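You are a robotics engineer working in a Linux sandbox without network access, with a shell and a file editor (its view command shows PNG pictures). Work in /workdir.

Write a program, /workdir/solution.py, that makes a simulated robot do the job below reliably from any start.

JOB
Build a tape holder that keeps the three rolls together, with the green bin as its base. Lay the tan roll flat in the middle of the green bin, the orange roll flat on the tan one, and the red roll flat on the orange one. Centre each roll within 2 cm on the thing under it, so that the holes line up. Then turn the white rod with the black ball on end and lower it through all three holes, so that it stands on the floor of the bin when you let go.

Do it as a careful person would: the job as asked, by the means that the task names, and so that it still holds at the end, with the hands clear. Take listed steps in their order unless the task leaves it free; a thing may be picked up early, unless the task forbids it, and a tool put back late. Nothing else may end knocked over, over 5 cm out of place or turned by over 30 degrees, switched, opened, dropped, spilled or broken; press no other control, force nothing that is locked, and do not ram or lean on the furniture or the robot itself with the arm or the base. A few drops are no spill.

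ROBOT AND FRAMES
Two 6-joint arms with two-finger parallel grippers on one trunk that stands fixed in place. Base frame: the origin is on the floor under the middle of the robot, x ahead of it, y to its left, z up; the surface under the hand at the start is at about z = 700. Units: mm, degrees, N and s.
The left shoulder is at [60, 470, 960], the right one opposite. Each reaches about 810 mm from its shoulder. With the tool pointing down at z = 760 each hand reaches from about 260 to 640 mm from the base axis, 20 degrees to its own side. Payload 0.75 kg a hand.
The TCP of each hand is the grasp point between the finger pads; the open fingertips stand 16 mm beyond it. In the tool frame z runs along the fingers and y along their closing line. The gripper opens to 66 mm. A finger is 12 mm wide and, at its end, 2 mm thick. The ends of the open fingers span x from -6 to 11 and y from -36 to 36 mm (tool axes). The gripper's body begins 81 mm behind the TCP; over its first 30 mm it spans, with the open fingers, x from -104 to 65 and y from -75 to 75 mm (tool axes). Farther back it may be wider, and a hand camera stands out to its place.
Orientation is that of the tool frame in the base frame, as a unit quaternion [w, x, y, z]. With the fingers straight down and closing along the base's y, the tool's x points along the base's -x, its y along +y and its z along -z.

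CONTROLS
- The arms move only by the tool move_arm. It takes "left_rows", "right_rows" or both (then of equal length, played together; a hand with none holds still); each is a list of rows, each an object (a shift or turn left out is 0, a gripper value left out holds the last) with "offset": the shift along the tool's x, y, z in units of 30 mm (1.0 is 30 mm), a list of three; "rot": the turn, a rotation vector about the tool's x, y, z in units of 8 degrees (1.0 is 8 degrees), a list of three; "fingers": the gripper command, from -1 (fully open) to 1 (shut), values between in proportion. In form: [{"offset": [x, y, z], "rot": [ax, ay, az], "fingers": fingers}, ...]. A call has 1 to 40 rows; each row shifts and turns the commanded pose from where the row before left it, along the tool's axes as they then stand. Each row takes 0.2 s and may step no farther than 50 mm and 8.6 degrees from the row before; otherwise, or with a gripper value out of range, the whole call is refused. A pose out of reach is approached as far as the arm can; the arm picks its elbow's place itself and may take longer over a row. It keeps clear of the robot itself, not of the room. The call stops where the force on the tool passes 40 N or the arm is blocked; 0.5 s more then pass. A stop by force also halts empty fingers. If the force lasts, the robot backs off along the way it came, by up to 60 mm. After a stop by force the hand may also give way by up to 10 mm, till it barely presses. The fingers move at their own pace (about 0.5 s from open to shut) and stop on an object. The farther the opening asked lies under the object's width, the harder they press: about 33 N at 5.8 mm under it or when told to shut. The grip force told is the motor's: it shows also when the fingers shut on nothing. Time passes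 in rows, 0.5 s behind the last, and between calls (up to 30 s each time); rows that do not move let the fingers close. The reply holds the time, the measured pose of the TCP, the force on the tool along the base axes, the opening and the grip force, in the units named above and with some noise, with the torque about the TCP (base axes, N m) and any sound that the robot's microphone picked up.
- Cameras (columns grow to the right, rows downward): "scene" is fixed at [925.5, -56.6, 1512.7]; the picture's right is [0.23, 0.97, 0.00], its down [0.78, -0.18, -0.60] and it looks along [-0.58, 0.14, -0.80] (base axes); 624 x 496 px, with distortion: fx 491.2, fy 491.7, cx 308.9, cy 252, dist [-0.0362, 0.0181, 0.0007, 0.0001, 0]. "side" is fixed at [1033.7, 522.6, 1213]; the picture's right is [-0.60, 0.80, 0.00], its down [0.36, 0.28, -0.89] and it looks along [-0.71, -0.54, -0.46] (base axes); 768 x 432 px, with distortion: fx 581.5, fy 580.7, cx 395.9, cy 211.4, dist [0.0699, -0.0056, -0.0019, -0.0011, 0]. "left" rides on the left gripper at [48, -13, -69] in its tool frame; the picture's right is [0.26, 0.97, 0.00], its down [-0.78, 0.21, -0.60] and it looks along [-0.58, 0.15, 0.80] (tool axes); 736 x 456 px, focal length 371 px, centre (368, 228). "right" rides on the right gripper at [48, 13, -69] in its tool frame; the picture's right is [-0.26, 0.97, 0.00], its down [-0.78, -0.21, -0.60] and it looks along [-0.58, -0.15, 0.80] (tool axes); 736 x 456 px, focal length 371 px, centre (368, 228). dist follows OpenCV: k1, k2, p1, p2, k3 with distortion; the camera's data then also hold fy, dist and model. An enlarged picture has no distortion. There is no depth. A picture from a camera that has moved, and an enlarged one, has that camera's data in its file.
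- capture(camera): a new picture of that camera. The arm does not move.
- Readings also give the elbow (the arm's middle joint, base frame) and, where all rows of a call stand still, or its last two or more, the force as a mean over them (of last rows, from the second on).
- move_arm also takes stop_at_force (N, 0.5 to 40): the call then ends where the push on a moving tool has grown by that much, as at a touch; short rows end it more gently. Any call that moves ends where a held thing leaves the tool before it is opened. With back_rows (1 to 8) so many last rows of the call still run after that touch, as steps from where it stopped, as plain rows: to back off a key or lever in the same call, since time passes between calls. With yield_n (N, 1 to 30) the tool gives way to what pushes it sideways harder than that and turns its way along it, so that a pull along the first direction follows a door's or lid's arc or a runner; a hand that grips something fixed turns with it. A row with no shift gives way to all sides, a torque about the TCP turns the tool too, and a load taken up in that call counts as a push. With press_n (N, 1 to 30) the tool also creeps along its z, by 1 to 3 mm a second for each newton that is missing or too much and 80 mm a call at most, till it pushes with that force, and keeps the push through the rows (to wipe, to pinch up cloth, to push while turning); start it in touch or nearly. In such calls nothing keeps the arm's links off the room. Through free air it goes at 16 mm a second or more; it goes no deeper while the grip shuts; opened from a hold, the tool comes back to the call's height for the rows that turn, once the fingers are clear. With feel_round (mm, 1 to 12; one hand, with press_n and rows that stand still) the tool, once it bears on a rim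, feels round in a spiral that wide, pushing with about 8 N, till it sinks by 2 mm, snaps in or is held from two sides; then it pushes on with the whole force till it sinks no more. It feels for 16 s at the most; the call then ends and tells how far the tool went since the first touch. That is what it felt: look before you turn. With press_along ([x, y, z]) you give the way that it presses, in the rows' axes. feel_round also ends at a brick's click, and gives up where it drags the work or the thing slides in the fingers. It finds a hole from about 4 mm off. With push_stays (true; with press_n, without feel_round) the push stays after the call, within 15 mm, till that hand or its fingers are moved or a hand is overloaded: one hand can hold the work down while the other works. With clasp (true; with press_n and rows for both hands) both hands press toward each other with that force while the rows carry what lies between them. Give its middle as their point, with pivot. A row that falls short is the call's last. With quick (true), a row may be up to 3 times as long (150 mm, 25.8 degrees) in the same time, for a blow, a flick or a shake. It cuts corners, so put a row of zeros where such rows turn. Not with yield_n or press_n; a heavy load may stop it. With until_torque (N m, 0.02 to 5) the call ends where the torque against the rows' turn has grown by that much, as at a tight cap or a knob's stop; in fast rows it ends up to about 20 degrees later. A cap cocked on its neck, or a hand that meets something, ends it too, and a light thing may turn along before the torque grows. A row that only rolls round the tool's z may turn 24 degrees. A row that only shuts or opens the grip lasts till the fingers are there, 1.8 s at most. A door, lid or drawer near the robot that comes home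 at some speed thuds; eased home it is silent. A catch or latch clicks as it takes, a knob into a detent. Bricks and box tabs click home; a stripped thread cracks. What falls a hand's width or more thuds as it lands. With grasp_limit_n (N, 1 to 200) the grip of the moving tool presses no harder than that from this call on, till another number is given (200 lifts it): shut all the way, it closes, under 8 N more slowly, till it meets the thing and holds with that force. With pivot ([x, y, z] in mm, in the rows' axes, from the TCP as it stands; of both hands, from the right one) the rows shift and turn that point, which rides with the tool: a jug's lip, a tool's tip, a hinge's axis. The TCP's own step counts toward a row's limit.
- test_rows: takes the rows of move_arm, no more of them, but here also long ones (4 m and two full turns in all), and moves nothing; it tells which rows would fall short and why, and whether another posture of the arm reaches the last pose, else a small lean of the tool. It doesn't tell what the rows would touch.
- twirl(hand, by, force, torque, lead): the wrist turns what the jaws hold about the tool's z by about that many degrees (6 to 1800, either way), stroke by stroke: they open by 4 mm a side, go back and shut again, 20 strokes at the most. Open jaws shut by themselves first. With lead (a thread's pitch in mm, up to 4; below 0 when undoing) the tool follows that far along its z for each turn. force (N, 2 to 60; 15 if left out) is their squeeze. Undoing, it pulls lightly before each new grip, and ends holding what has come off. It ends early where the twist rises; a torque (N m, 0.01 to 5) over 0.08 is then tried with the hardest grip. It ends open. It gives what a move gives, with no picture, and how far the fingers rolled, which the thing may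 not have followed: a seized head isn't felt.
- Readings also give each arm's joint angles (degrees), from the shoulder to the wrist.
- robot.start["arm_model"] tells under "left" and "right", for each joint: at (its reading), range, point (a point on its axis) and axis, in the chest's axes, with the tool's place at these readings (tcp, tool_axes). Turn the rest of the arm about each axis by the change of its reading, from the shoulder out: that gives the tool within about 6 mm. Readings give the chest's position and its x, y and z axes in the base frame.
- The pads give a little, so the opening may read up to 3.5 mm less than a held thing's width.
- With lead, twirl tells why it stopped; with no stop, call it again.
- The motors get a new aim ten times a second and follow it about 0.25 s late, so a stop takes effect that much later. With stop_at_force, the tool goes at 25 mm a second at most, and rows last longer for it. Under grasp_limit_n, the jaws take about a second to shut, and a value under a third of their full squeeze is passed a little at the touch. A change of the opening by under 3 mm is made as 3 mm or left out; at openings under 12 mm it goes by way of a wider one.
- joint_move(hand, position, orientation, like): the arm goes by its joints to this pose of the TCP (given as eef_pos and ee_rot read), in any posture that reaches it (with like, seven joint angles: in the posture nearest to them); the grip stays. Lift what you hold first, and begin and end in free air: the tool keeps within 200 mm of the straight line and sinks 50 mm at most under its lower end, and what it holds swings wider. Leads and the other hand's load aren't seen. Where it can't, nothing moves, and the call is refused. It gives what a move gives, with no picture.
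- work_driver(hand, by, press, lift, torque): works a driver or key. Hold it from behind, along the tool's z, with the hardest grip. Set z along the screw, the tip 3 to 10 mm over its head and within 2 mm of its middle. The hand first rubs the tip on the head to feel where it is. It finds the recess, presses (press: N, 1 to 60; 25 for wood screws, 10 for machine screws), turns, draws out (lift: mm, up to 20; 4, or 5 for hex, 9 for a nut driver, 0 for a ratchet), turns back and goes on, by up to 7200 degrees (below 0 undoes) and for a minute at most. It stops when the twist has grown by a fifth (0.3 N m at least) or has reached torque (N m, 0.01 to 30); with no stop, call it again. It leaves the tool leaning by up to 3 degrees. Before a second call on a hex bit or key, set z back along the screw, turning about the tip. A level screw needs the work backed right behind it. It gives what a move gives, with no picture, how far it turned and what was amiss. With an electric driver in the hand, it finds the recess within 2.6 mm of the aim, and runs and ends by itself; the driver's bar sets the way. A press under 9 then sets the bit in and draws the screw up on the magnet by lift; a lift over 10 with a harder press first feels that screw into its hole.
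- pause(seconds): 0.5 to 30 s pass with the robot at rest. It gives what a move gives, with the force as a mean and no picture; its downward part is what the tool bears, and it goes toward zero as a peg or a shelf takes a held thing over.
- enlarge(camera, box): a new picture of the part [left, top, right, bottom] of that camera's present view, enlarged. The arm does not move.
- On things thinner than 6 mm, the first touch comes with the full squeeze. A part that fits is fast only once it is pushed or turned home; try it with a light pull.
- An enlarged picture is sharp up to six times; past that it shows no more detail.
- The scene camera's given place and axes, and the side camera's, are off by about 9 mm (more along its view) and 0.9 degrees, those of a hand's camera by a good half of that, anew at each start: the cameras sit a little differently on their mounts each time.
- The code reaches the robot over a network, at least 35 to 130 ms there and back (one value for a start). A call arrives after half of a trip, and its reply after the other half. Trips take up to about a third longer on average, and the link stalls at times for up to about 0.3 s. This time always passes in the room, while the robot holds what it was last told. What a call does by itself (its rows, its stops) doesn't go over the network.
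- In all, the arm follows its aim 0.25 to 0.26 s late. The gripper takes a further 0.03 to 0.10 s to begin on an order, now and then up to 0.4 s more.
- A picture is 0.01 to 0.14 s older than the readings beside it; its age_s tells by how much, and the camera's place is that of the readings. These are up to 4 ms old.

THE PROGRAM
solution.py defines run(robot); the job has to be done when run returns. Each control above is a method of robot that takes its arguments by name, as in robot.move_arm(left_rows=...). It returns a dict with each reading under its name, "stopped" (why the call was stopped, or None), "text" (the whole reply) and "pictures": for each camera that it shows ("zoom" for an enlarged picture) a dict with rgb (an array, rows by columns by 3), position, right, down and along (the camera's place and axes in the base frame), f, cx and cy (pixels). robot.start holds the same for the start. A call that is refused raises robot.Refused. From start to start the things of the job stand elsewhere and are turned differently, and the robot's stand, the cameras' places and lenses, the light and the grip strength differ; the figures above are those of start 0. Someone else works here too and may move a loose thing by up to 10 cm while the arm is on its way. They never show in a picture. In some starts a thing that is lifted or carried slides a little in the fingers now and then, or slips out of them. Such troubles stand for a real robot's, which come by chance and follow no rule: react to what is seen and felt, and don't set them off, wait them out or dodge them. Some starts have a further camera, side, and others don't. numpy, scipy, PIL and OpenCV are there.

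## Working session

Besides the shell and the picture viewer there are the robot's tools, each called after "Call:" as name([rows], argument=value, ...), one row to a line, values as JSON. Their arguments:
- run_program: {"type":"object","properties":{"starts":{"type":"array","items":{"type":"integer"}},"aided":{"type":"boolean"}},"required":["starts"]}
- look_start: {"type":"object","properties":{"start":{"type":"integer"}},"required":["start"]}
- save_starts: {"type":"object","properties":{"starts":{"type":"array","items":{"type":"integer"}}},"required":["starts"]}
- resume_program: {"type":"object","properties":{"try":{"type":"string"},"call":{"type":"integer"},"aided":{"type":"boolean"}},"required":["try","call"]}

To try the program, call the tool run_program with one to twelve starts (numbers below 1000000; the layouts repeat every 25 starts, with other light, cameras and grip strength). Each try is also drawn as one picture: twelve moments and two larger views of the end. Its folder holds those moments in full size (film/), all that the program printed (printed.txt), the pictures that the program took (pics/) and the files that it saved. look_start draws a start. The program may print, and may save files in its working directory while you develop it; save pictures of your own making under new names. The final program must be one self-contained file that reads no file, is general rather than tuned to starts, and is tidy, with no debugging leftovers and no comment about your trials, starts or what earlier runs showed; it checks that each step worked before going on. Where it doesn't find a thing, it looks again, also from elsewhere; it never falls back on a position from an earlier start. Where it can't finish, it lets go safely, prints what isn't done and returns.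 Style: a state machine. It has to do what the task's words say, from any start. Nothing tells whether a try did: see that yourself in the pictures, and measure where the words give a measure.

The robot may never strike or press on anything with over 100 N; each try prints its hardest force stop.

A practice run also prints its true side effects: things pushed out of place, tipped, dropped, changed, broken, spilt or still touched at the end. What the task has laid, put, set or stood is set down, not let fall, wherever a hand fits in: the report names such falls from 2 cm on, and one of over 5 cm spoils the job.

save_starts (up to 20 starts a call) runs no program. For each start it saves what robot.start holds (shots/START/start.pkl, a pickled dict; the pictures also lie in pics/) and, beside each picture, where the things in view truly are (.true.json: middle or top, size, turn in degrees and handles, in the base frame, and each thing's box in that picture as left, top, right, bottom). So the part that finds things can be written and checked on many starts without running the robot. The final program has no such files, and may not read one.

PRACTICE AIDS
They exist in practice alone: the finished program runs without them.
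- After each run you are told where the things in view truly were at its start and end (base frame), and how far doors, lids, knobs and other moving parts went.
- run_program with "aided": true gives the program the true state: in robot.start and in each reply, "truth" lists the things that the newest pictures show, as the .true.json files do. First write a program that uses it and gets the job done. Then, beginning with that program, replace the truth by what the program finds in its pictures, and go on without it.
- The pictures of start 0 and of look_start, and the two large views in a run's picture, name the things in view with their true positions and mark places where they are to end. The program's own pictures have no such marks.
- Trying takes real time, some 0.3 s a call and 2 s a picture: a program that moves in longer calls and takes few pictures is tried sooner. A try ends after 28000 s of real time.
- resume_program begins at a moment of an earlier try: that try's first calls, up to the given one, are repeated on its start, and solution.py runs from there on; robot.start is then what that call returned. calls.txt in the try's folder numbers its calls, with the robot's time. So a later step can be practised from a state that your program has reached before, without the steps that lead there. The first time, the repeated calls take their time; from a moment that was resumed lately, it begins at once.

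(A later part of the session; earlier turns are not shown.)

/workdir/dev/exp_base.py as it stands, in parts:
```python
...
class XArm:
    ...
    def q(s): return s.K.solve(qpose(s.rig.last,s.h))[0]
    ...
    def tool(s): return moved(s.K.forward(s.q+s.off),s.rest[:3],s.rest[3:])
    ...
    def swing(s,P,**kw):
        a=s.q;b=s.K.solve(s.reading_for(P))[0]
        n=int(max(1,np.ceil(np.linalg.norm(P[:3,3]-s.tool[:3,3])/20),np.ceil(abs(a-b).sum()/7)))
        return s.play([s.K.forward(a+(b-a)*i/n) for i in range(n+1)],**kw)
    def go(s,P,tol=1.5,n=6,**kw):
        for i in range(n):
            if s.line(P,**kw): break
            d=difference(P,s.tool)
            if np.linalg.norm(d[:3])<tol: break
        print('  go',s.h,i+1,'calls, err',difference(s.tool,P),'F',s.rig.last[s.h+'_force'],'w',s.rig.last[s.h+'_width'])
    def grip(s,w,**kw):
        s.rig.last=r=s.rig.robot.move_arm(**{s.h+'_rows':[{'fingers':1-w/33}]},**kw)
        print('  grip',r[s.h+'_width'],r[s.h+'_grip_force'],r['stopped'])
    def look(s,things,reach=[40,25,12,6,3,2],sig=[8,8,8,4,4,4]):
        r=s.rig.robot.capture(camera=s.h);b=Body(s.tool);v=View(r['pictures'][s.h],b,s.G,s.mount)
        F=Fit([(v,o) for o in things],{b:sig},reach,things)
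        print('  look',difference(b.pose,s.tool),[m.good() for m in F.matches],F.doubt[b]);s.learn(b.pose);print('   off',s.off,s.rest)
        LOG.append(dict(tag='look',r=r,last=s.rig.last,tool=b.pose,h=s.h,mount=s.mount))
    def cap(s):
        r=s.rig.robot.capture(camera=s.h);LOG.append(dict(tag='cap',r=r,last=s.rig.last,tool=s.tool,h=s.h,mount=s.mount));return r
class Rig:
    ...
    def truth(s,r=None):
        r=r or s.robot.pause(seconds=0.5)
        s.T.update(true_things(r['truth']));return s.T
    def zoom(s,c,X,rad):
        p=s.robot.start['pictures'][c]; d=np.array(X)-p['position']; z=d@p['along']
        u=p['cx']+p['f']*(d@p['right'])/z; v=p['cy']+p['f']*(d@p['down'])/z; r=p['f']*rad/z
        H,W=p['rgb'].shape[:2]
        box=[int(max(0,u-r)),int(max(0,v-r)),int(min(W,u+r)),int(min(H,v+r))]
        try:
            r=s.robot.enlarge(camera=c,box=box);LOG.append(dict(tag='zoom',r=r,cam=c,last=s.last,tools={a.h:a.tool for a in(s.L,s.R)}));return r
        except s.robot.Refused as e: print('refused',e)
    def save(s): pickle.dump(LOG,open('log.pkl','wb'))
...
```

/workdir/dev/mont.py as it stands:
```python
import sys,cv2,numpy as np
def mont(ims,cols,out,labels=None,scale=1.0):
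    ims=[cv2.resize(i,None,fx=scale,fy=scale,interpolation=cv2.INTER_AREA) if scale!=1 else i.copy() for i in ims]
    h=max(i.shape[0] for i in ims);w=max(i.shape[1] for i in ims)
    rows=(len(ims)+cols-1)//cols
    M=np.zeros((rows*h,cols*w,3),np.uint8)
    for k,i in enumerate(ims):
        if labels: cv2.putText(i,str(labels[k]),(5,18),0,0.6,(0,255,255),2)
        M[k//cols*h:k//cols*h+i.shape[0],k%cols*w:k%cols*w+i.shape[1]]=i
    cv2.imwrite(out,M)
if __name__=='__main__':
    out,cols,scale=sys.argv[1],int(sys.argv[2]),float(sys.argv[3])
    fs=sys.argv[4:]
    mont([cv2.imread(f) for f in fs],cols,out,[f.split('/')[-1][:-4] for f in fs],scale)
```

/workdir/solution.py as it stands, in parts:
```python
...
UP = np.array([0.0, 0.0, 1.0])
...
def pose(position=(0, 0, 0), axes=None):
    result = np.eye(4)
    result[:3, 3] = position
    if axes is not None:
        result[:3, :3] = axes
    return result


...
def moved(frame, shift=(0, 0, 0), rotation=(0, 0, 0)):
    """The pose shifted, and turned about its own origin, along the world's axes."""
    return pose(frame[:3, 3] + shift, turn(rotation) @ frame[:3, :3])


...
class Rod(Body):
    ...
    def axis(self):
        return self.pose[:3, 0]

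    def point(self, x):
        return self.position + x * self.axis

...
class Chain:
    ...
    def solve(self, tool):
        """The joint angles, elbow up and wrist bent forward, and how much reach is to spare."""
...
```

```bash
cd /workdir; ls; ls src dev runs; cat src/a_geometry.py src/b_views.py
```

```text
dev
pics
runs
shots
solution.py
src
start0
dev:
a.png
colstat.py
common.py
exp_base.py
kin0.py
m0.png
m1.png
m2.png
mont.py
mot.py
summ.py
t1.py
t2.py
t3.py
t4.py

runs:
003_start0
004_start0
005_start0

src:
a_geometry.py
b_views.py
c_kin.py
import itertools

import cv2
import numpy as np
from scipy.spatial.transform import Rotation

TABLE_Z = 700.0
UP = np.array([0.0, 0.0, 1.0])
HANDS = ("left", "right")


# ---------------------------------------------------------------- geometry
# A pose is a 4 x 4 matrix. Lengths are in mm, angles in degrees.

def unit(v):
    v = np.asarray(v, float)
    return v / (np.linalg.norm(v, axis=-1, keepdims=True) + 1e-12)


def heading(angle):
    return np.array([np.cos(np.radians(angle)), np.sin(np.radians(angle)), 0.0])


def bearing(v):
    return np.degrees(np.arctan2(v[1], v[0]))


def wrap(angle, period=360.0):
    return (angle + period / 2) % period - period / 2


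def angle_between(a, b):
    return np.degrees(np.arccos(np.clip(unit(a) @ unit(b), -1, 1)))


def turn(vector):
    """The rotation matrix of a rotation vector."""
    return cv2.Rodrigues(np.radians(np.asarray(vector, float)))[0]


def turn_vector(matrix):
    return Rotation.from_matrix(matrix).as_rotvec(degrees=True)


def turn_onto(a, b):
    """The smallest rotation that takes direction a to direction b."""
    return turn(unit(np.cross(a, b)) * angle_between(a, b))


def pose(position=(0, 0, 0), axes=None):
    result = np.eye(4)
    result[:3, 3] = position
    if axes is not None:
        result[:3, :3] = axes
    return result


def inverse(frame):
    return pose(-frame[:3, :3].T @ frame[:3, 3], frame[:3, :3].T)


def to_world(frame, points):
    return np.asarray(points, float) @ frame[:3, :3].T + frame[:3, 3]


def to_local(frame, points):
    return (np.asarray(points, float) - frame[:3, 3]) @ frame[:3, :3]


def moved(frame, shift=(0, 0, 0), rotation=(0, 0, 0)):
    """The pose shifted, and turned about its own origin, along the world's axes."""
    return pose(frame[:3, 3] + shift, turn(rotation) @ frame[:3, :3])


def difference(a, b):
    """The shift and the rotation vector that lead from pose b to pose a."""
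    return np.r_[a[:3, 3] - b[:3, 3], turn_vector(a[:3, :3] @ b[:3, :3].T)]


def blend(a, b, share):
    step = difference(b, a) * share
    return moved(a, step[:3], step[3:])


def ramp(x, low, high):
    return np.clip((x - low) / (high - low), 0.0, 1.0)


# ---------------------------------------------------------------- pictures

TABLE_COLOUR = np.array([0.59, 0.925, 1.0])
# Hue ramps up between the first two numbers and down between the next two;
# the last two are the ramp of the saturation.
HUES = {
    "red": (-28, -18, 10, 16, 0.18, 0.30),
    "orange": (11, 17, 32, 38, 0.22, 0.34),
    "tan": (30, 36, 66, 85, 0.14, 0.26),
    "warm": (-28, -18, 66, 85, 0.16, 0.28),
    "green": (105, 122, 158, 172, 0.25, 0.40),
    "table": (170, 180, 205, 220, 0.12, 0.22),
}


def colour_balance(rgb):
    """Channel gains that take a camera's colour cast out, judged by the table."""
    small = rgb[::4, ::4].astype(np.float32) / 255
    hue, sat, val = cv2.split(cv2.cvtColor(small, cv2.COLOR_RGB2HSV))
    table = (hue > 176) & (hue < 206) & (sat > 0.2) & (sat < 0.6) & (val > 0.4) & (val < 0.97)
    if table.mean() < 0.04:
        return np.ones(3, np.float32)
    gains = TABLE_COLOUR / np.median(small[table], axis=0)
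    return np.clip(gains / gains[1], 0.85, 1.18).astype(np.float32)


def camera_pose(picture):
    axes = np.array([picture["right"], picture["down"], picture["along"]], float).T
    return pose(picture["position"], Rotation.from_matrix(axes).as_matrix())


class Body:
    """Anything with a pose that a fit may adjust."""

    def __init__(self, frame):
        self.pose = np.array(frame, float)

    @property
    def position(self):
        return self.pose[:3, 3]


class View:
    """A picture whose camera sits at `mount` on `body`."""

    def __init__(self, picture, body, gains, mount=None):
        self.body = body
        self.on_hand = mount is not None
        self.mount = mount if self.on_hand else np.eye(4)
        self.focal = np.array([picture["f"], picture.get("fy", picture["f"])], float)
        self.centre = np.array([picture["cx"], picture["cy"]], float) - 0.5
        self.dist = picture.get("dist")
        raw = np.asarray(picture["rgb"], np.float32) / 255
        self.rgb = cv2.GaussianBlur(raw, (0, 0), 0.8) * gains
        self.size = np.array(self.rgb.shape[1::-1])
        self.maps = {}

    @property
    def camera(self):
        return self.body.pose @ self.mount

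    def project(self, points):
        local = to_local(self.camera, points)
        flat = local[..., :2] / np.maximum(local[..., 2:], 1.0)
        if self.dist is not None:
            k1, k2, p1, p2, k3 = self.dist
            x, y = np.moveaxis(np.clip(flat, -1.5, 1.5), -1, 0)
            r = x * x + y * y
            s = 1 + r * (k1 + r * (k2 + r * k3))
            flat = np.stack([x * s + 2 * p1 * x * y + p2 * (r + 2 * x * x),
                             y * s + 2 * p2 * x * y + p1 * (r + 2 * y * y)], -1)
        return flat * self.focal + self.centre

    def depth(self, points):
        return to_local(self.camera, points)[..., 2]

    def shows(self, points, margin=3):
        pixels = self.project(points)
        inside = np.all((pixels > margin) & (pixels < self.size - 1 - margin), axis=-1)
        return inside & (self.depth(points) > 15)

    def likeness(self, colour):
        """For each pixel, how well it matches the named colour, from 0 to 1."""
        if colour not in self.maps:
            hue, sat, val = cv2.split(cv2.cvtColor(self.rgb, cv2.COLOR_RGB2HSV))
            if colour == "white":
                match = ramp(-sat, -0.28, -0.16) * ramp(val, 0.38, 0.55)
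            elif colour == "black":
                match = ramp(-val, -0.42, -0.28) * ramp(-sat * val, -0.16, -0.10)
            else:
                a, b, c, d, pale, strong = HUES[colour]
                hue = np.where(hue > 300, hue - 360, hue)
                match = (ramp(hue, a, b) * ramp(-hue, -d, -c) * ramp(sat, pale, strong)
                         * ramp(sat * val, 0.03, 0.07))
            self.maps[colour] = match.astype(np.float32)
        return self.maps[colour]

    @staticmethod
    def sample(image, pixels, border=cv2.BORDER_REPLICATE):
        return cv2.remap(image, pixels.astype(np.float32), None, cv2.INTER_LINEAR, borderMode=border)


# ---------------------------------------------------------------- the things

class Edges:
    """Points on a thing's edges, with the edges' directions and the way to their coloured side."""

    def __init__(self):
        self.parts = []

    def add(self, points, along, inward, colour, crease=0, keep=True):
        """crease: 0 for an outline, 1 for a fold that is brighter on the inward side."""
        points = np.asarray(points, float)
        keep = np.broadcast_to(keep, len(points))
        self.parts.append([np.broadcast_to(a, points.shape)[keep] for a in (points, along, inward)]
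                          + [np.full(keep.sum(), colour, "U8"), np.full(keep.sum(), crease)])

    def line(self, a, b, count, inward, colour, crease=0):
        a, b = np.asarray(a, float), np.asarray(b, float)
        share = (np.arange(count)[:, None] + 0.5) / count
        self.add(a + share * (b - a), unit(b - a), inward, colour, crease)

    def flanks(self, eye, axis, radius, low, high, count, colour):
        """The two straight outlines of a cylinder about `axis` through the origin."""
        across = eye - (eye @ axis) * axis
        if np.linalg.norm(across) < 1.1 * radius:
            return
        cos = radius / np.linalg.norm(across)
        for side in (-1, 1):
            out = cos * unit(across) + side * np.sqrt(1 - cos * cos) * np.cross(axis, unit(across))
            self.line(radius * out + low * axis, radius * out + high * axis, count, -out, colour)

    def arrays(self):
        return [np.concatenate(column) for column in zip(*self.parts)]


class Roll(Body):
    """A roll of tape; its z is its axis and its origin its middle."""

    OUTER, CORE, HOLE = 54.7, 40.8, 38.0
    WALL_MIDDLE = 46.0
    radius = 55.0

    def __init__(self, colour, height):
        super().__init__(np.eye(4))
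        self.name = colour + " roll"
        self.colour = colour
        self.half = height / 2

    def edges(self, eye):
        angles = np.linspace(0, 2 * np.pi, 72, endpoint=False)
        out = np.stack([np.cos(angles), np.sin(angles), 0 * angles], -1)
        along = np.cross(UP, out)
        face = UP * self.half * np.sign(eye[2])
        facing = unit(eye - self.OUTER * out)
        side_seen = np.sum(facing * out, axis=1)
        edges = Edges()
        edges.add(self.OUTER * out - face, along, face, "warm", keep=side_seen > 0.05)
        edges.flanks(eye, UP, self.OUTER, -self.half + 3, self.half - 3, 8, "warm")
        if abs(eye[2]) > self.half + 8:
            edges.add(self.CORE * out + face, along, out, "warm")
            edges.add(self.OUTER * out + face, along, -out, "warm", keep=side_seen < -0.02)
            edges.add(self.OUTER * out + face, along, -out, "warm", 1, keep=side_seen > 0.1)
        else:
            edges.add(self.OUTER * out + face, along, -face, "warm", keep=side_seen > 0.05)
        return edges

    def solid(self, points):
        radius = np.hypot(points[..., 0], points[..., 1])
        return (radius < self.OUTER - 1) & (radius > self.HOLE) & (abs(points[..., 2]) < self.half - 1)


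class Bin(Body):
    """The open bin; its x is its long axis and its origin the middle of its underside."""

    LIP = np.array([85.5, 65.5])
    BODY = np.array([79.7, 59.7])
    INSIDE = np.array([75.0, 55.0])
    RIM_Z, LIP_Z, FLOOR_Z = 59.5, 46.0, 6.0
    name, colour, radius = "green bin", "green", 108.0

    def __init__(self):
        super().__init__(np.eye(4))

    def edges(self, eye):
        edges = Edges()
        for axis, sign in itertools.product((0, 1), (-1, 1)):
            out = np.eye(3)[axis] * sign
            along = np.eye(3)[1 - axis]

            def level(half, z, inward, crease=0):
                middle, reach = out * half[axis] + UP * z, along * (half[1 - axis] - 7)
                edges.line(middle - reach, middle + reach, 22 if axis else 16, inward, "green", crease)

            if eye @ out < self.LIP[axis]:
                level(self.LIP, self.RIM_Z, -out)
            else:
                level(self.BODY, 0.5, UP)
                level(self.LIP, self.LIP_Z, UP, 2)
            if eye @ out < self.INSIDE[axis] - 25:
                level(self.INSIDE, self.RIM_Z - 0.8, out, 1)
                level(self.INSIDE, self.FLOOR_Z, -out, 3)
        for sx, sy in itertools.product((-1, 1), repeat=2):
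            corner = np.r_[(self.BODY - 0.3) * (sx, sy), 0]
            if (eye[0] * sx > self.BODY[0]) != (eye[1] * sy > self.BODY[1]):
                edges.line(corner + 4 * UP, corner + 40 * UP, 6, -corner, "green")
        return edges

    def solid(self, points):
        flat, z = abs(points[..., :2]), points[..., 2]
        outer = np.where(z[..., None] > self.LIP_Z + 1, self.LIP, self.BODY) - 1
        hollow = np.all(flat < self.INSIDE + 0.5, axis=-1) & (z > self.FLOOR_Z - 1)
        return np.all(flat < outer, axis=-1) & (z > 1) & (z < self.RIM_Z - 1) & ~hollow


class Rod(Body):
    """The rod; its x points from the yoke to the ball and its origin is its middle."""

    HALF, TUBE, BALL, BALL_X, YOKE, YOKE_X = 100.0, 12.7, 21.0, 82.0, 27.0, -58.0
    name, colour, radius = "rod", "white", 105.0

    def __init__(self):
        super().__init__(np.eye(4))

    @property
    def axis(self):
        return self.pose[:3, 0]

    def point(self, x):
        return self.position + x * self.axis

    def edges(self, eye):
        axis = np.array([1.0, 0, 0])
        edges = Edges()
        edges.flanks(eye, axis, self.TUBE, self.YOKE_X + 6, self.BALL_X - 22, 30, "white")
        middle = axis * self.BALL_X
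        look = unit(eye - middle)
        cos = self.BALL / max(np.linalg.norm(eye - middle), 1.1 * self.BALL)
        first = unit(np.cross(look, axis + 1e-3))
        angles = np.linspace(0, 2 * np.pi, 48, endpoint=False)[:, None]
        ring = np.cos(angles) * first + np.sin(angles) * np.cross(look, first)
        out = cos * look + np.sqrt(1 - cos * cos) * ring
        edges.add(middle + self.BALL * out, np.cross(look, ring), -ring, "black", keep=abs(out[:, 0]) < 0.72)
        return edges

    def solid(self, points):
        x, radius = points[..., 0], np.hypot(points[..., 1], points[..., 2])
        return (((abs(x) < self.HALF) & (radius < self.TUBE - 1))
                | ((x > -self.HALF) & (x < self.YOKE_X) & (radius < self.YOKE - 5))
                | (np.hypot(x - self.BALL_X, radius) < self.BALL - 1))


# ---------------------------------------------------------------- fitting models to pictures

def hidden(points, eye, solids):
    """Which of the points have one of the solids between them and the eye."""
    steps = np.r_[np.arange(3, 120, 3.0), np.arange(120, 420, 10.0)]
    rays = points[:, None] + unit(eye - points)[:, None] * steps[:, None]
    before = steps < np.linalg.norm(eye - points, axis=1)[:, None]
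    blocked = np.zeros(len(points), bool)
    for solid in solids:
        if np.linalg.norm(solid.position - points.mean(0)) < 400 + solid.radius:
            blocked |= np.any(solid.solid(to_local(solid.pose, rays)) & before, axis=1)
    return blocked


class Match:
    """The edges that a picture shows near where a thing's model puts them."""

    def __init__(self, view, thing, reach, others=()):
        self.view, self.thing = view, thing
        eye = view.camera[:3, 3]
        local, along, inward, colours, creases = thing.edges(to_local(thing.pose, eye)).arrays()
        points = to_world(thing.pose, local)
        keep = view.shows(points, 5)
        if keep.any():
            keep[keep] = ~hidden(points[keep], eye, [thing, *(o for o in others if o is not thing)])
        local, along, inward, colours, creases, points = (
            a[keep] for a in (local, along, inward, colours, creases, points))
        pixels = view.project(points)
        tangent = unit(view.project(to_world(thing.pose, local + 0.5 * along)) - pixels)
        normal = tangent @ [[0, 1], [-1, 0]]
        inside = view.project(to_world(thing.pose, local + 0.5 * unit(inward))) - pixels
        normal *= -np.sign(np.sum(normal * inside, axis=1))[:, None]
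        scale = view.focal[0] / view.depth(points)
        offset, found = np.zeros(len(points)), np.zeros(len(points), bool)
        for colour in set(colours):
            some = colours == colour
            offset[some], found[some] = self.search(
                pixels[some], normal[some], reach * scale[some] + 1.5, colour, creases[some])
        self.expected = len(points)
        self.local, self.normal, self.scale = local[found], normal[found], scale[found]
        self.target = (pixels + offset[:, None] * normal)[found]
        self.crease = creases[found]

    def search(self, pixels, normal, reach, colour, crease):
        """Along each normal, the offset of the edge that best fits the colours on its two sides."""
        view, gap = self.view, 3
        width = int(min(reach.max(), 110)) + gap + 1
        offsets = np.arange(-width, width + 1.0)
        line = pixels[:, None] + offsets[:, None] * normal[:, None]
        sideways = 1.5 * (normal @ [[0, 1], [-1, 0]])[:, None]

        def profile(image):
            return sum(view.sample(image, line + k * sideways) for k in (-1, 0, 1)) / 3

        rgb, like = profile(view.rgb), profile(view.likeness(colour))
        slope = np.linalg.norm(np.gradient(rgb, axis=1), axis=2)
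        inner, outer = np.roll(like, gap, 1), np.roll(like, -gap, 1)
        light = rgb.sum(2) + 0.1
        darkening = 1 - np.roll(light, -gap, 1) / np.roll(light, gap, 1)
        fold = np.minimum(inner, outer) * ramp(darkening, 0.03, 0.3) * 0.7 * (reach < 25)[:, None]
        outline = inner * np.maximum(1 - outer, 0.4 * ramp(abs(darkening), 0.1, 0.3) * (colour == "green"))
        score = np.where(crease[:, None] > 0, fold, outline) * ramp(slope, 0.004, 0.02)
        if view.on_hand and colour != "black":
            score *= 1 - np.roll(profile(view.likeness("black")), -gap - 1, 1)
        peak = (slope >= np.roll(slope, 1, 1)) & (slope > np.roll(slope, -1, 1))
        seen = np.all((line > gap) & (line < view.size - 1 - gap), axis=2)
        score *= peak & seen & (abs(offsets) <= np.minimum(reach, width - gap - 1)[:, None])
        rank = score * np.sqrt(slope) * (1 - 0.5 * (offsets / reach[:, None]) ** 2) * (score > 0.15)
        best = np.clip(np.argmax(rank, axis=1), 1, len(offsets) - 2)
        rows = np.arange(len(pixels))
        a, b, c = (slope[rows, best + k] for k in (-1, 0, 1))
        fine = np.clip(0.5 * (a - c) / np.minimum(a - 2 * b + c, -1e-9), -0.5, 0.5)
        return offsets[best] + fine, rank[rows, best] > 0

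    def errors(self):
        """How far each found edge lies outside the model's, in mm at the thing."""
        pixels = self.view.project(to_world(self.thing.pose, self.local))
        return np.sum((self.target - pixels) * self.normal, axis=1) / self.scale

    def slopes(self, body):
        """How the model's edges move outward as the body shifts and turns."""
        points = to_world(self.thing.pose, self.local)
        camera = self.view.camera
        local = to_local(camera, points)
        sight = np.c_[self.normal, -np.sum(self.normal * local[:, :2], axis=1) / local[:, 2]]
        push = sight @ camera[:3, :3].T
        sign = (body is self.thing) - (body is self.view.body)
        return sign * np.c_[push, np.radians(np.cross(points - body.position, push))]

    def good(self):
        return int(np.sum(abs(self.errors()) < 0.6 + 1.0 / self.scale))


class Fit:
    """Adjusts the poses of the `free` bodies till the models' edges lie on the pictures' edges.

    sights: pairs of a view and a thing in it. free: for each body, how far it may be off
    (three shifts and three turns along the world's axes). reaches: how far to search, by turns.
    """

    def __init__(self, sights, free, reaches, others=()):
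        bodies = list(free)
        priors = [body.pose.copy() for body in bodies]
        stiffness = 1 / np.concatenate([np.asarray(free[body], float) for body in bodies]) ** 2
        for reach in reaches:
            self.matches = [Match(view, thing, reach, others) for view, thing in sights]
            for narrowing in (1.0, 0.5, 0.25, 0.15):
                system = np.diag(stiffness)
                pull = stiffness * np.concatenate([difference(p, b.pose) for p, b in zip(priors, bodies)])
                for match in self.matches:
                    errors = match.errors()
                    noise = 0.3 + 0.5 / match.scale
                    spread = np.maximum(noise, reach * narrowing)
                    weights = 1 / (1 + (errors / spread) ** 2) ** 2 / (noise * spread) / 6
                    slopes = np.hstack([match.slopes(body) for body in bodies])
                    system += slopes.T @ (slopes * weights[:, None])
                    pull += slopes.T @ (errors * weights)
                for body, step in zip(bodies, np.linalg.solve(system, pull).reshape(-1, 6)):
                    body.pose = moved(body.pose, step[:3], step[3:])
        self.doubt = dict(zip(bodies, np.sqrt(np.diag(np.linalg.inv(system))).reshape(-1, 6)))

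    def good(self, thing, view=None):
        """How many of the thing's edge points lie on edges of the pictures."""
        return sum(m.good() for m in self.matches if m.thing is thing and view in (None, m.view))

    def share(self, thing, view=None):
        expected = sum(m.expected for m in self.matches if m.thing is thing and view in (None, m.view))
        return self.good(thing, view) / max(expected, 1)


class Fingers(Body):
    """The outlines of the two fingers as the hand's own camera sees them, in the tool frame."""

    name, radius = "fingers", 80.0

    def __init__(self, opening):
        super().__init__(np.eye(4))
        self.opening = opening

    def edges(self, eye):
        edges = Edges()
        for side in (-1, 1):
            y = side * self.opening / 2
            edges.line([8.5, y + side * 1.45, 16], [17.1, y + side * 15.6, -29], 20, [-1, -side, 0], "black")
            edges.line([-1.3, y, 16], [8.5, y, 16], 8, [0, side, -1], "black")
            edges.line([-1.3, y, 16], [-12.1, y, -29], 20, [1, side, 0], "black")
        return edges

    def solid(self, points):
        return np.zeros(points.shape[:-1], bool)
```

```bash
cd /workdir; cat src/c_kin.py dev/exp_base.py dev/common.py; sed -n '/^def run/,$p' solution.py
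```

```text
# ---------------------------------------------------------------- arm kinematics

def about_y(angle):
    c, s = np.cos(np.radians(angle)), np.sin(np.radians(angle))
    return np.array([[c, 0, s], [0, 1, 0], [-s, 0, c]])


def about_z(angle):
    c, s = np.cos(np.radians(angle)), np.sin(np.radians(angle))
    return np.array([[c, -s, 0], [s, c, 0], [0, 0, 1]])


class Chain:
    """One arm's joints: swing, shoulder, elbow, forearm roll, wrist bend and wrist roll."""

    UPPER, OFFSET, FOREARM, HAND = 300.0, 59.55, 300.0, 199.8
    MOVING = [0, 1, 3, 4, 5, 6]

    def __init__(self, start, hand):
        model = start["arm_model"][hand]
        self.shoulder = np.array(start["chest position"]) + model["point"][1]
        self.sense = np.array([1, 1, 1, 1, 1, 1.0])
        self.sense[[0, 3, 5]] = np.sign(model["axis"][0][2])
        self.low, self.high = np.array(model["range"])[self.MOVING].T

    def joints(self, reading):
        return np.array(reading)[self.MOVING] * self.sense

    def links(self, joints):
        """The elbow, the wrist and the tool's pose."""
        axes = about_z(joints[0]) @ about_y(joints[1])
        elbow = self.shoulder + axes @ [self.OFFSET, 0, self.UPPER]
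        axes = axes @ about_y(joints[2])
        wrist = elbow + axes[:, 2] * self.FOREARM
        axes = axes @ about_z(joints[3]) @ about_y(joints[4]) @ about_z(joints[5])
        return elbow, wrist, pose(wrist + axes[:, 2] * self.HAND, axes)

    def forward(self, joints):
        return self.links(joints)[2]

    def solve(self, tool):
        """The joint angles, elbow up and wrist bent forward, and how much reach is to spare."""
        arm = tool[:3, 3] - tool[:3, 2] * self.HAND - self.shoulder
        upper, span = np.hypot(self.UPPER, self.OFFSET), np.linalg.norm(arm)
        spare = upper + self.FOREARM - span
        bend = np.arccos(np.clip((span ** 2 - upper ** 2 - self.FOREARM ** 2) / (2 * upper * self.FOREARM), -1, 1))
        lift = np.arctan2(self.FOREARM * np.sin(bend), upper + self.FOREARM * np.cos(bend))
        kink = np.arctan2(self.OFFSET, self.UPPER)
        swing = bearing(arm)
        shoulder = np.degrees(np.arctan2(np.hypot(arm[0], arm[1]), arm[2]) - lift - kink)
        elbow = np.degrees(bend + kink)
        rest = (about_z(swing) @ about_y(shoulder + elbow)).T @ tool[:3, :3]
        roll = bearing(rest[:, 2])
        wrist = np.degrees(np.arccos(np.clip(rest[2, 2], -1, 1)))
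        spin = bearing(((about_z(roll) @ about_y(wrist)).T @ rest)[:, 0])
        return np.array([swing, shoulder, elbow, roll, wrist, spin]), spare

    def jacobian(self, joints):
        """Shift and turn of the tool for one degree of each joint."""
        here = self.forward(joints)
        return np.array([difference(self.forward(joints + 0.01 * step), here) / 0.01 for step in np.eye(6)]).T

import pickle
LOG=[]
def qpose(r,h):
    w,x,y,z=r[h+'_ee_rot'];return pose(r[h+'_eef_pos'],Rotation.from_quat([x,y,z,w]).as_matrix())
np.set_printoptions(precision=2,suppress=True,linewidth=200)
NAMES={'tape roll':'tan','marking tape roll':'orange','warning tape roll':'red','parts bin':'bin','downrod':'rod'}
def true_things(T):
    out={}
    for t in T:
        n=NAMES.get(t['name'])
        if n is None: continue
        c=np.array(t['centre'],float);R=turn([0,0,t['yaw']])
        if n=='bin': o=Bin();o.pose=pose(c-30*UP,R)
        elif n=='rod': o=Rod();o.pose=pose(c,R)
        else: o=Roll(n,50 if n=='orange' else 48);o.pose=pose(c,R)
        o.t=t;out[n]=o
    return out
DOWN=np.diag([-1.,1,-1])
class XArm:
    def __init__(s,rig,h):
        s.rig=rig;s.h=h;S=rig.robot.start;s.K=Chain(S,h);s.off=np.zeros(6);s.rest=np.zeros(6)
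        s.G=colour_balance(S['pictures'][h]['rgb'])
        mb=Body(inverse(qpose(S,h))@camera_pose(S['pictures'][h]))
        Fit([(View(S['pictures'][h],mb,s.G),Fingers(65.9))],{mb:[3.5]*3+[.3]*3},[12,6,3,1.5]);s.mount=mb.pose
    @property
    def q(s): return s.K.solve(qpose(s.rig.last,s.h))[0]
    @property
    def tool(s): return moved(s.K.forward(s.q+s.off),s.rest[:3],s.rest[3:])
    def learn(s,P):
        W=np.array([1,1,1,3,3,3.])
        J=s.K.jacobian(s.q+s.off)*W[:,None];d=difference(P,s.K.forward(s.q+s.off))*W
        s.off=s.off+np.linalg.solve(J.T@J+np.eye(6)*1.0,J.T@d);s.rest=difference(P,s.K.forward(s.q+s.off))
    def play(s,path,fingers=None,**kw):
        rows=[]
        for a,b in zip(path,path[1:]):
            d=inverse(a)@b;row={'offset':(d[:3,3]/30).tolist(),'rot':(turn_vector(d[:3,:3])/8).tolist()}
            if fingers is not None: row['fingers']=fingers
            rows.append(row)
        for i in range(0,len(rows),40):
            s.rig.last=r=s.rig.robot.move_arm(**{s.h+'_rows':rows[i:i+40]},**kw)
            LOG.append(dict(tag='move',r=r))
            if r['stopped']: print('STOP',r['stopped']);return r['stopped']
    def reading_for(s,P):
        return s.K.forward(s.K.solve(moved(P,-s.rest[:3],-s.rest[3:]))[0]-s.off)
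    def line(s,P,step=25,astep=6,**kw):
        a=qpose(s.rig.last,s.h);b=s.reading_for(P);d=difference(b,a)
        n=int(max(1,np.ceil(np.linalg.norm(d[:3])/step),np.ceil(np.linalg.norm(d[3:])/astep)))
        return s.play([blend(a,b,i/n) for i in range(n+1)],**kw)
    def swing(s,P,**kw):
        a=s.q;b=s.K.solve(s.reading_for(P))[0]
        n=int(max(1,np.ceil(np.linalg.norm(P[:3,3]-s.tool[:3,3])/20),np.ceil(abs(a-b).sum()/7)))
        return s.play([s.K.forward(a+(b-a)*i/n) for i in range(n+1)],**kw)
    def go(s,P,tol=1.5,n=6,**kw):
        for i in range(n):
            if s.line(P,**kw): break
            d=difference(P,s.tool)
            if np.linalg.norm(d[:3])<tol: break
        print('  go',s.h,i+1,'calls, err',difference(s.tool,P),'F',s.rig.last[s.h+'_force'],'w',s.rig.last[s.h+'_width'])
    def grip(s,w,**kw):
        s.rig.last=r=s.rig.robot.move_arm(**{s.h+'_rows':[{'fingers':1-w/33}]},**kw)
        print('  grip',r[s.h+'_width'],r[s.h+'_grip_force'],r['stopped'])
    def look(s,things,reach=[40,25,12,6,3,2],sig=[8,8,8,4,4,4]):
        r=s.rig.robot.capture(camera=s.h);b=Body(s.tool);v=View(r['pictures'][s.h],b,s.G,s.mount)
        F=Fit([(v,o) for o in things],{b:sig},reach,things)
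        print('  look',difference(b.pose,s.tool),[m.good() for m in F.matches],F.doubt[b]);s.learn(b.pose);print('   off',s.off,s.rest)
        LOG.append(dict(tag='look',r=r,last=s.rig.last,tool=b.pose,h=s.h,mount=s.mount))
    def cap(s):
        r=s.rig.robot.capture(camera=s.h);LOG.append(dict(tag='cap',r=r,last=s.rig.last,tool=s.tool,h=s.h,mount=s.mount));return r
class Rig:
    def __init__(s,robot):
        s.robot=robot;s.last=robot.start;s.T=true_things(robot.start['truth']);LOG.append(dict(tag='start',r=robot.start))
        s.L=XArm(s,'left');s.R=XArm(s,'right')
    def truth(s,r=None):
        r=r or s.robot.pause(seconds=0.5)
        s.T.update(true_things(r['truth']));return s.T
    def zoom(s,c,X,rad):
        p=s.robot.start['pictures'][c]; d=np.array(X)-p['position']; z=d@p['along']
        u=p['cx']+p['f']*(d@p['right'])/z; v=p['cy']+p['f']*(d@p['down'])/z; r=p['f']*rad/z
        H,W=p['rgb'].shape[:2]
        box=[int(max(0,u-r)),int(max(0,v-r)),int(min(W,u+r)),int(min(H,v+r))]
        try:
            r=s.robot.enlarge(camera=c,box=box);LOG.append(dict(tag='zoom',r=r,cam=c,last=s.last,tools={a.h:a.tool for a in(s.L,s.R)}));return r
        except s.robot.Refused as e: print('refused',e)
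    def save(s): pickle.dump(LOG,open('log.pkl','wb'))
def wall_grasp(roll,ang,depth=12,side=1,tilt=0):
    # ang: bearing of the grasp point from the roll's middle
    o=heading(ang);y=o*side;z=-UP;x=np.cross(y,z)
    R=np.array([x,y,z]).T@about_y(tilt)
    return pose(roll.position+46*o+(roll.half-depth)*UP,R)@pose([-3,0,0])
import pickle,json,glob,sys,os,time
sys.path.insert(0,'/workdir/dev')
for _f in sorted(glob.glob('/workdir/src/*.py')):
    if os.environ.get('UPTO') and os.path.basename(_f)[0]>os.environ['UPTO']: break
    exec(compile(open(_f).read(),_f,'exec'))
from mont import mont
np.set_printoptions(precision=2,suppress=True,linewidth=200)
NAMES={'tape roll':'tan','marking tape roll':'orange','warning tape roll':'red','parts bin':'bin','downrod':'rod'}
def true_things(T):
    out={}
    for t in T:
        n=NAMES.get(t['name'])
        if n is None: continue
        c=np.array(t['centre'],float);R=turn([0,0,t['yaw']])
        if n=='bin': o=Bin();o.pose=pose(c-30*UP,R)
        elif n=='rod': o=Rod();o.pose=pose(c,R)
        else: o=Roll(n,50 if n=='orange' else 48);o.pose=pose(c,R)
        out[n]=o
    return out
def draw(view,matches,scale=1):
    im=np.clip(view.rgb[:,:,::-1]*255,0,255).astype(np.uint8).copy()
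    im=cv2.resize(im,None,fx=scale,fy=scale)
    for m in matches:
        if m.view is not view: continue
        loc=m.thing.edges(to_local(m.thing.pose,view.camera[:3,3])).arrays()[0]
        for p in view.project(to_world(m.thing.pose,loc)):
            if abs(p).max()<5000: cv2.circle(im,tuple(((p+.5)*scale-.5).round().astype(int)),1,(255,0,255),-1)
        e=m.errors()
        for p,q,s in zip(m.target,e,m.scale):
            cv2.circle(im,tuple(((p+.5)*scale-.5).round().astype(int)),2,(0,255,255) if abs(q)<0.6+1/s else (0,0,255),1)
    return im
def qpose(r,h):
    q=r[h+'_ee_rot'];return pose(r[h+'_eef_pos'],Rotation.from_quat([q[1],q[2],q[3],q[0]]).as_matrix())
def run(robot):
    g=Rig(robot);A=g.L;T=g.T
    tan=T['tan']
    for k,ang in enumerate([-110,-104,-98,-92,-86,-80,-74,-68]):
        tan=g.T['tan']
        P=wall_grasp(tan,ang,side=-1)
        A.swing(moved(P,[0,0,100])) if k==0 else A.go(moved(P,[0,0,75]),tol=8)
        A.go(moved(P,[0,0,45]),tol=3,fingers=-0.3)
        A.look(list(g.T.values()))
        A.go(P)
        b=dict(tan.t)
        A.grip(0)
        r=g.zoom('scene',tan.position,90);t=g.truth(r)['tan'].t
        print('ANG',ang,'rel yaw',(ang-b['yaw'])%36,'->',(bearing(-A.tool[:3,1])-t['yaw'])%36,b['centre'],b['yaw'],t['centre'],t['yaw'],t['tilt'],'in tool',to_local(A.tool,t['centre']),'W',g.last['left_width'])
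        A.cap()
        if k in(0,3):
            A.go(moved(P,[0,0,40]),tol=5);r=g.zoom('scene',tan.position+40*UP,90);print('LIFTED',g.truth(r)['tan'].t,to_local(A.tool,g.T['tan'].position));A.cap()
            A.go(P)
        A.grip(43);g.truth()
    A.go(moved(A.tool,[0,0,90]),tol=8)
    g.save()
```

View /workdir/start0/pics/000_scene.png

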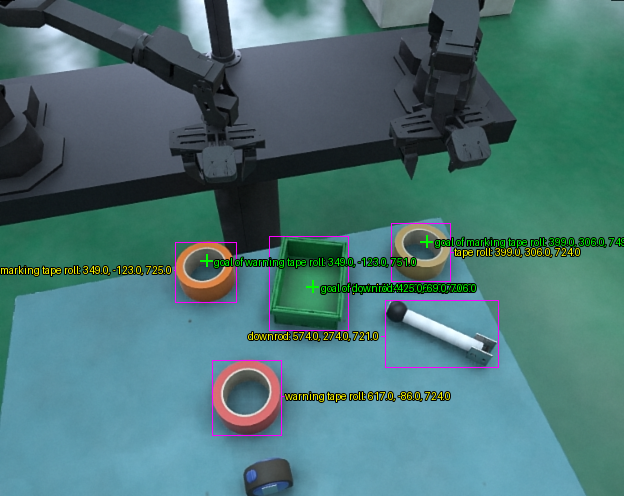

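View /workdir/start0/pics/000_side.png

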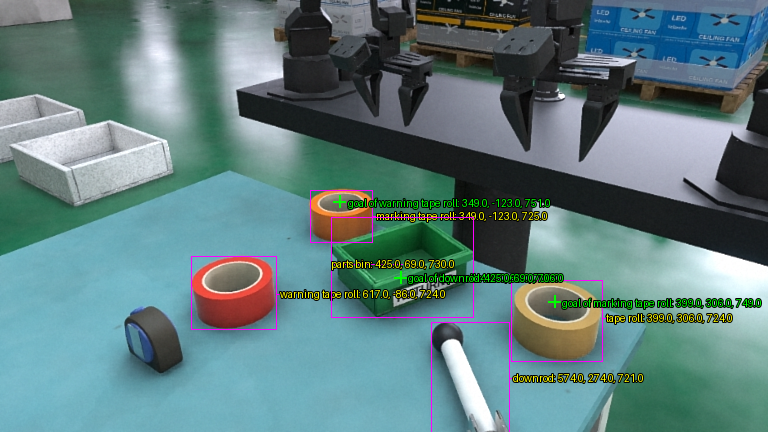

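```bash
cd /workdir; ls runs/005_start0 runs/005_start0/pics | head -60; cat shots/0/pics/000_scene.true.json | head -120; cat dev/summ.py; cat dev/mont.py
```

```text
runs/005_start0:
calls.txt
film
film.png
log.pkl
pics
printed.txt
solution.py

runs/005_start0/pics:
000_left.json
000_left.png
000_right.json
000_right.png
000_scene.json
000_scene.png
000_side.json
000_side.png
003_left.json
003_left.png
012_zoom.json
012_zoom.png
013_left.json
013_left.png
016_zoom.json
016_zoom.png
017_left.json
017_left.png
027_left.json
027_left.png
035_zoom.json
035_zoom.png
036_left.json
036_left.png
044_left.json
044_left.png
053_zoom.json
053_zoom.png
054_left.json
054_left.png
061_left.json
061_left.png
070_zoom.json
070_zoom.png
071_left.json
071_left.png
075_zoom.json
075_zoom.png
076_left.json
076_left.png
092_left.json
092_left.png
101_zoom.json
101_zoom.png
102_left.json
102_left.png
110_left.json
110_left.png
115_zoom.json
115_zoom.png
{"time_s": 0.0, "things": [{"name": "tape roll", "centre": [399.0, 306.0, 724.0], "size": [110.0, 105.0, 48.0], "yaw": 146.0, "tilt": 0, "foot_top_z": [700.0, 748.0], "box": [391, 223, 450, 281]}, {"name": "first green parts bin", "top": [425.0, 69.0, 706.0], "size": [144.0, 104.0], "yaw": 160.0}, {"name": "marking tape roll", "centre": [349.0, -123.0, 725.0], "size": [110.0, 105.0, 50.0], "yaw": 112.0, "tilt": 0, "foot_top_z": [700.0, 750.0], "box": [175, 242, 236, 302]}, {"name": "warning tape roll", "centre": [617.0, -86.0, 724.0], "size": [110.0, 105.0, 48.0], "yaw": 74.0, "tilt": 0, "foot_top_z": [700.0, 748.0], "box": [212, 360, 281, 435]}, {"name": "downrod", "centre": [574.0, 274.0, 721.0], "size": [200.0, 42.0, 42.0], "yaw": -132.0, "tilt": 0, "foot_top_z": [700.0, 742.0], "box": [385, 300, 498, 367]}, {"name": "parts bin", "centre":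 [425.0, 69.0, 730.0], "size": [172.0, 132.0, 60.0], "yaw": 160.0, "tilt": 0, "foot_top_z": [700.0, 760.0], "box": [269, 236, 348, 330]}]}import pickle,json,glob,numpy as np,cv2
for i in range(33):
    s=pickle.load(open(f'shots/{i}/start.pkl','rb'))
    T={}
    for f in glob.glob(f'shots/{i}/pics/*.true.json'):
        for t in json.load(open(f))['things']: T[t['name']]=t
    print(i,list(s['pictures']), 'L',s['left_eef_pos'],'R',s['right_eef_pos'],s['chest position'], s['pictures']['scene']['position'],s['pictures']['scene']['rgb'].shape,s['pictures']['scene']['f'])
    for n,t in sorted(T.items()):
        print('    ',n,t.get('centre',t.get('top')),t['size'],t['yaw'],t.get('foot_top_z'))
ims=[]
for i in range(25):
    s=pickle.load(open(f'shots/{i}/start.pkl','rb'))
    im=s['pictures']['scene']['rgb'][:,:,::-1].copy()
    im=cv2.resize(im,(624,496))
    cv2.putText(im,str(i),(10,30),0,1,(0,255,255),2)
    ims.append(im)
while len(ims)%9: ims.append(ims[0]*0)
for k in range(3):
    cv2.imwrite(f'dev/m{k}.png',np.vstack([np.hstack(ims[k*9+r*3:k*9+r*3+3]) for r in range(3)]))
import sys,cv2,numpy as np
def mont(ims,cols,out,labels=None,scale=1.0):
    ims=[cv2.resize(i,None,fx=scale,fy=scale,interpolation=cv2.INTER_AREA) if scale!=1 else i.copy() for i in ims]
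    h=max(i.shape[0] for i in ims);w=max(i.shape[1] for i in ims)
    rows=(len(ims)+cols-1)//cols
    M=np.zeros((rows*h,cols*w,3),np.uint8)
    for k,i in enumerate(ims):
        if labels: cv2.putText(i,str(labels[k]),(5,18),0,0.6,(0,255,255),2)
        M[k//cols*h:k//cols*h+i.shape[0],k%cols*w:k%cols*w+i.shape[1]]=i
    cv2.imwrite(out,M)
if __name__=='__main__':
    out,cols,scale=sys.argv[1],int(sys.argv[2]),float(sys.argv[3])
    fs=sys.argv[4:]
    mont([cv2.imread(f) for f in fs],cols,out,[f.split('/')[-1][:-4] for f in fs],scale)
```

```bash
cd /workdir; cat src/[abc]_*.py dev/exp_base.py - > solution.py <<'EOF'
def run(robot):
    g=Rig(robot);A=g.L;T=g.T
    print(robot.start['arm_model']['left']['range'],robot.start['arm_model']['right']['range'])
    for lim in (200,10):
        rod=g.T['rod']
        ax=rod.axis.copy()
        best=None
        for sg in (1,-1):
            x=ax*sg;R=np.array([x,np.cross(-UP,x),-UP]).T
            P=pose(rod.point(81)+2*UP,R)@pose([-3,0,0]);q,sp=A.K.solve(P);print(sg,q,sp)
            if best is None or abs(q[5])<best[0]: best=(abs(q[5]),P)
        P=best[1]
        A.swing(moved(P,[0,0,110]),fingers=-1)
        A.go(moved(P,[0,0,55]),tol=3)
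        A.look(list(g.T.values()))
        A.go(moved(P,[0,0,25]),tol=3)
        A.look(list(g.T.values()))
        A.go(P)
        A.grip(0,grasp_limit_n=lim);A.cap()
        def rep(tag):
            r=g.zoom('scene',rod.position+60*UP,170);t=g.truth(r)['rod'].t
            print(tag,t['centre'],t['yaw'],t['tilt'],t['foot_top_z'],'tool',A.tool[:3,3],'W',g.last['left_width'],g.last['left_grip_force'],g.last['left_force'])
            A.cap()
        rep('gripped')
        foot=rod.point(-100);foot[2]=P[2,3]
        for th in (10,25,45,65,80,90):
            Q=P.copy();Q[:3,3]=foot+181*(np.cos(np.radians(th))*ax+np.sin(np.radians(th))*UP)-P[:3,0]*3
            A.go(Q,tol=4,n=2,fingers=1);rep('arc %d'%th)
        A.go(moved(Q,[0,0,40]),tol=4,n=2,fingers=1);rep('up')
        if lim==200:
            for th in (90,80,65,45,25,10,0):
                Q=P.copy();Q[:3,3]=foot+181*(np.cos(np.radians(th))*ax+np.sin(np.radians(th))*UP)-P[:3,0]*3
                A.go(Q,tol=4,n=2,fingers=1);rep('back %d'%th)
            A.grip(66);A.go(moved(P,[0,0,90]),tol=8);rep('released')
    g.save()
EOF
```

```text
(no output)
```

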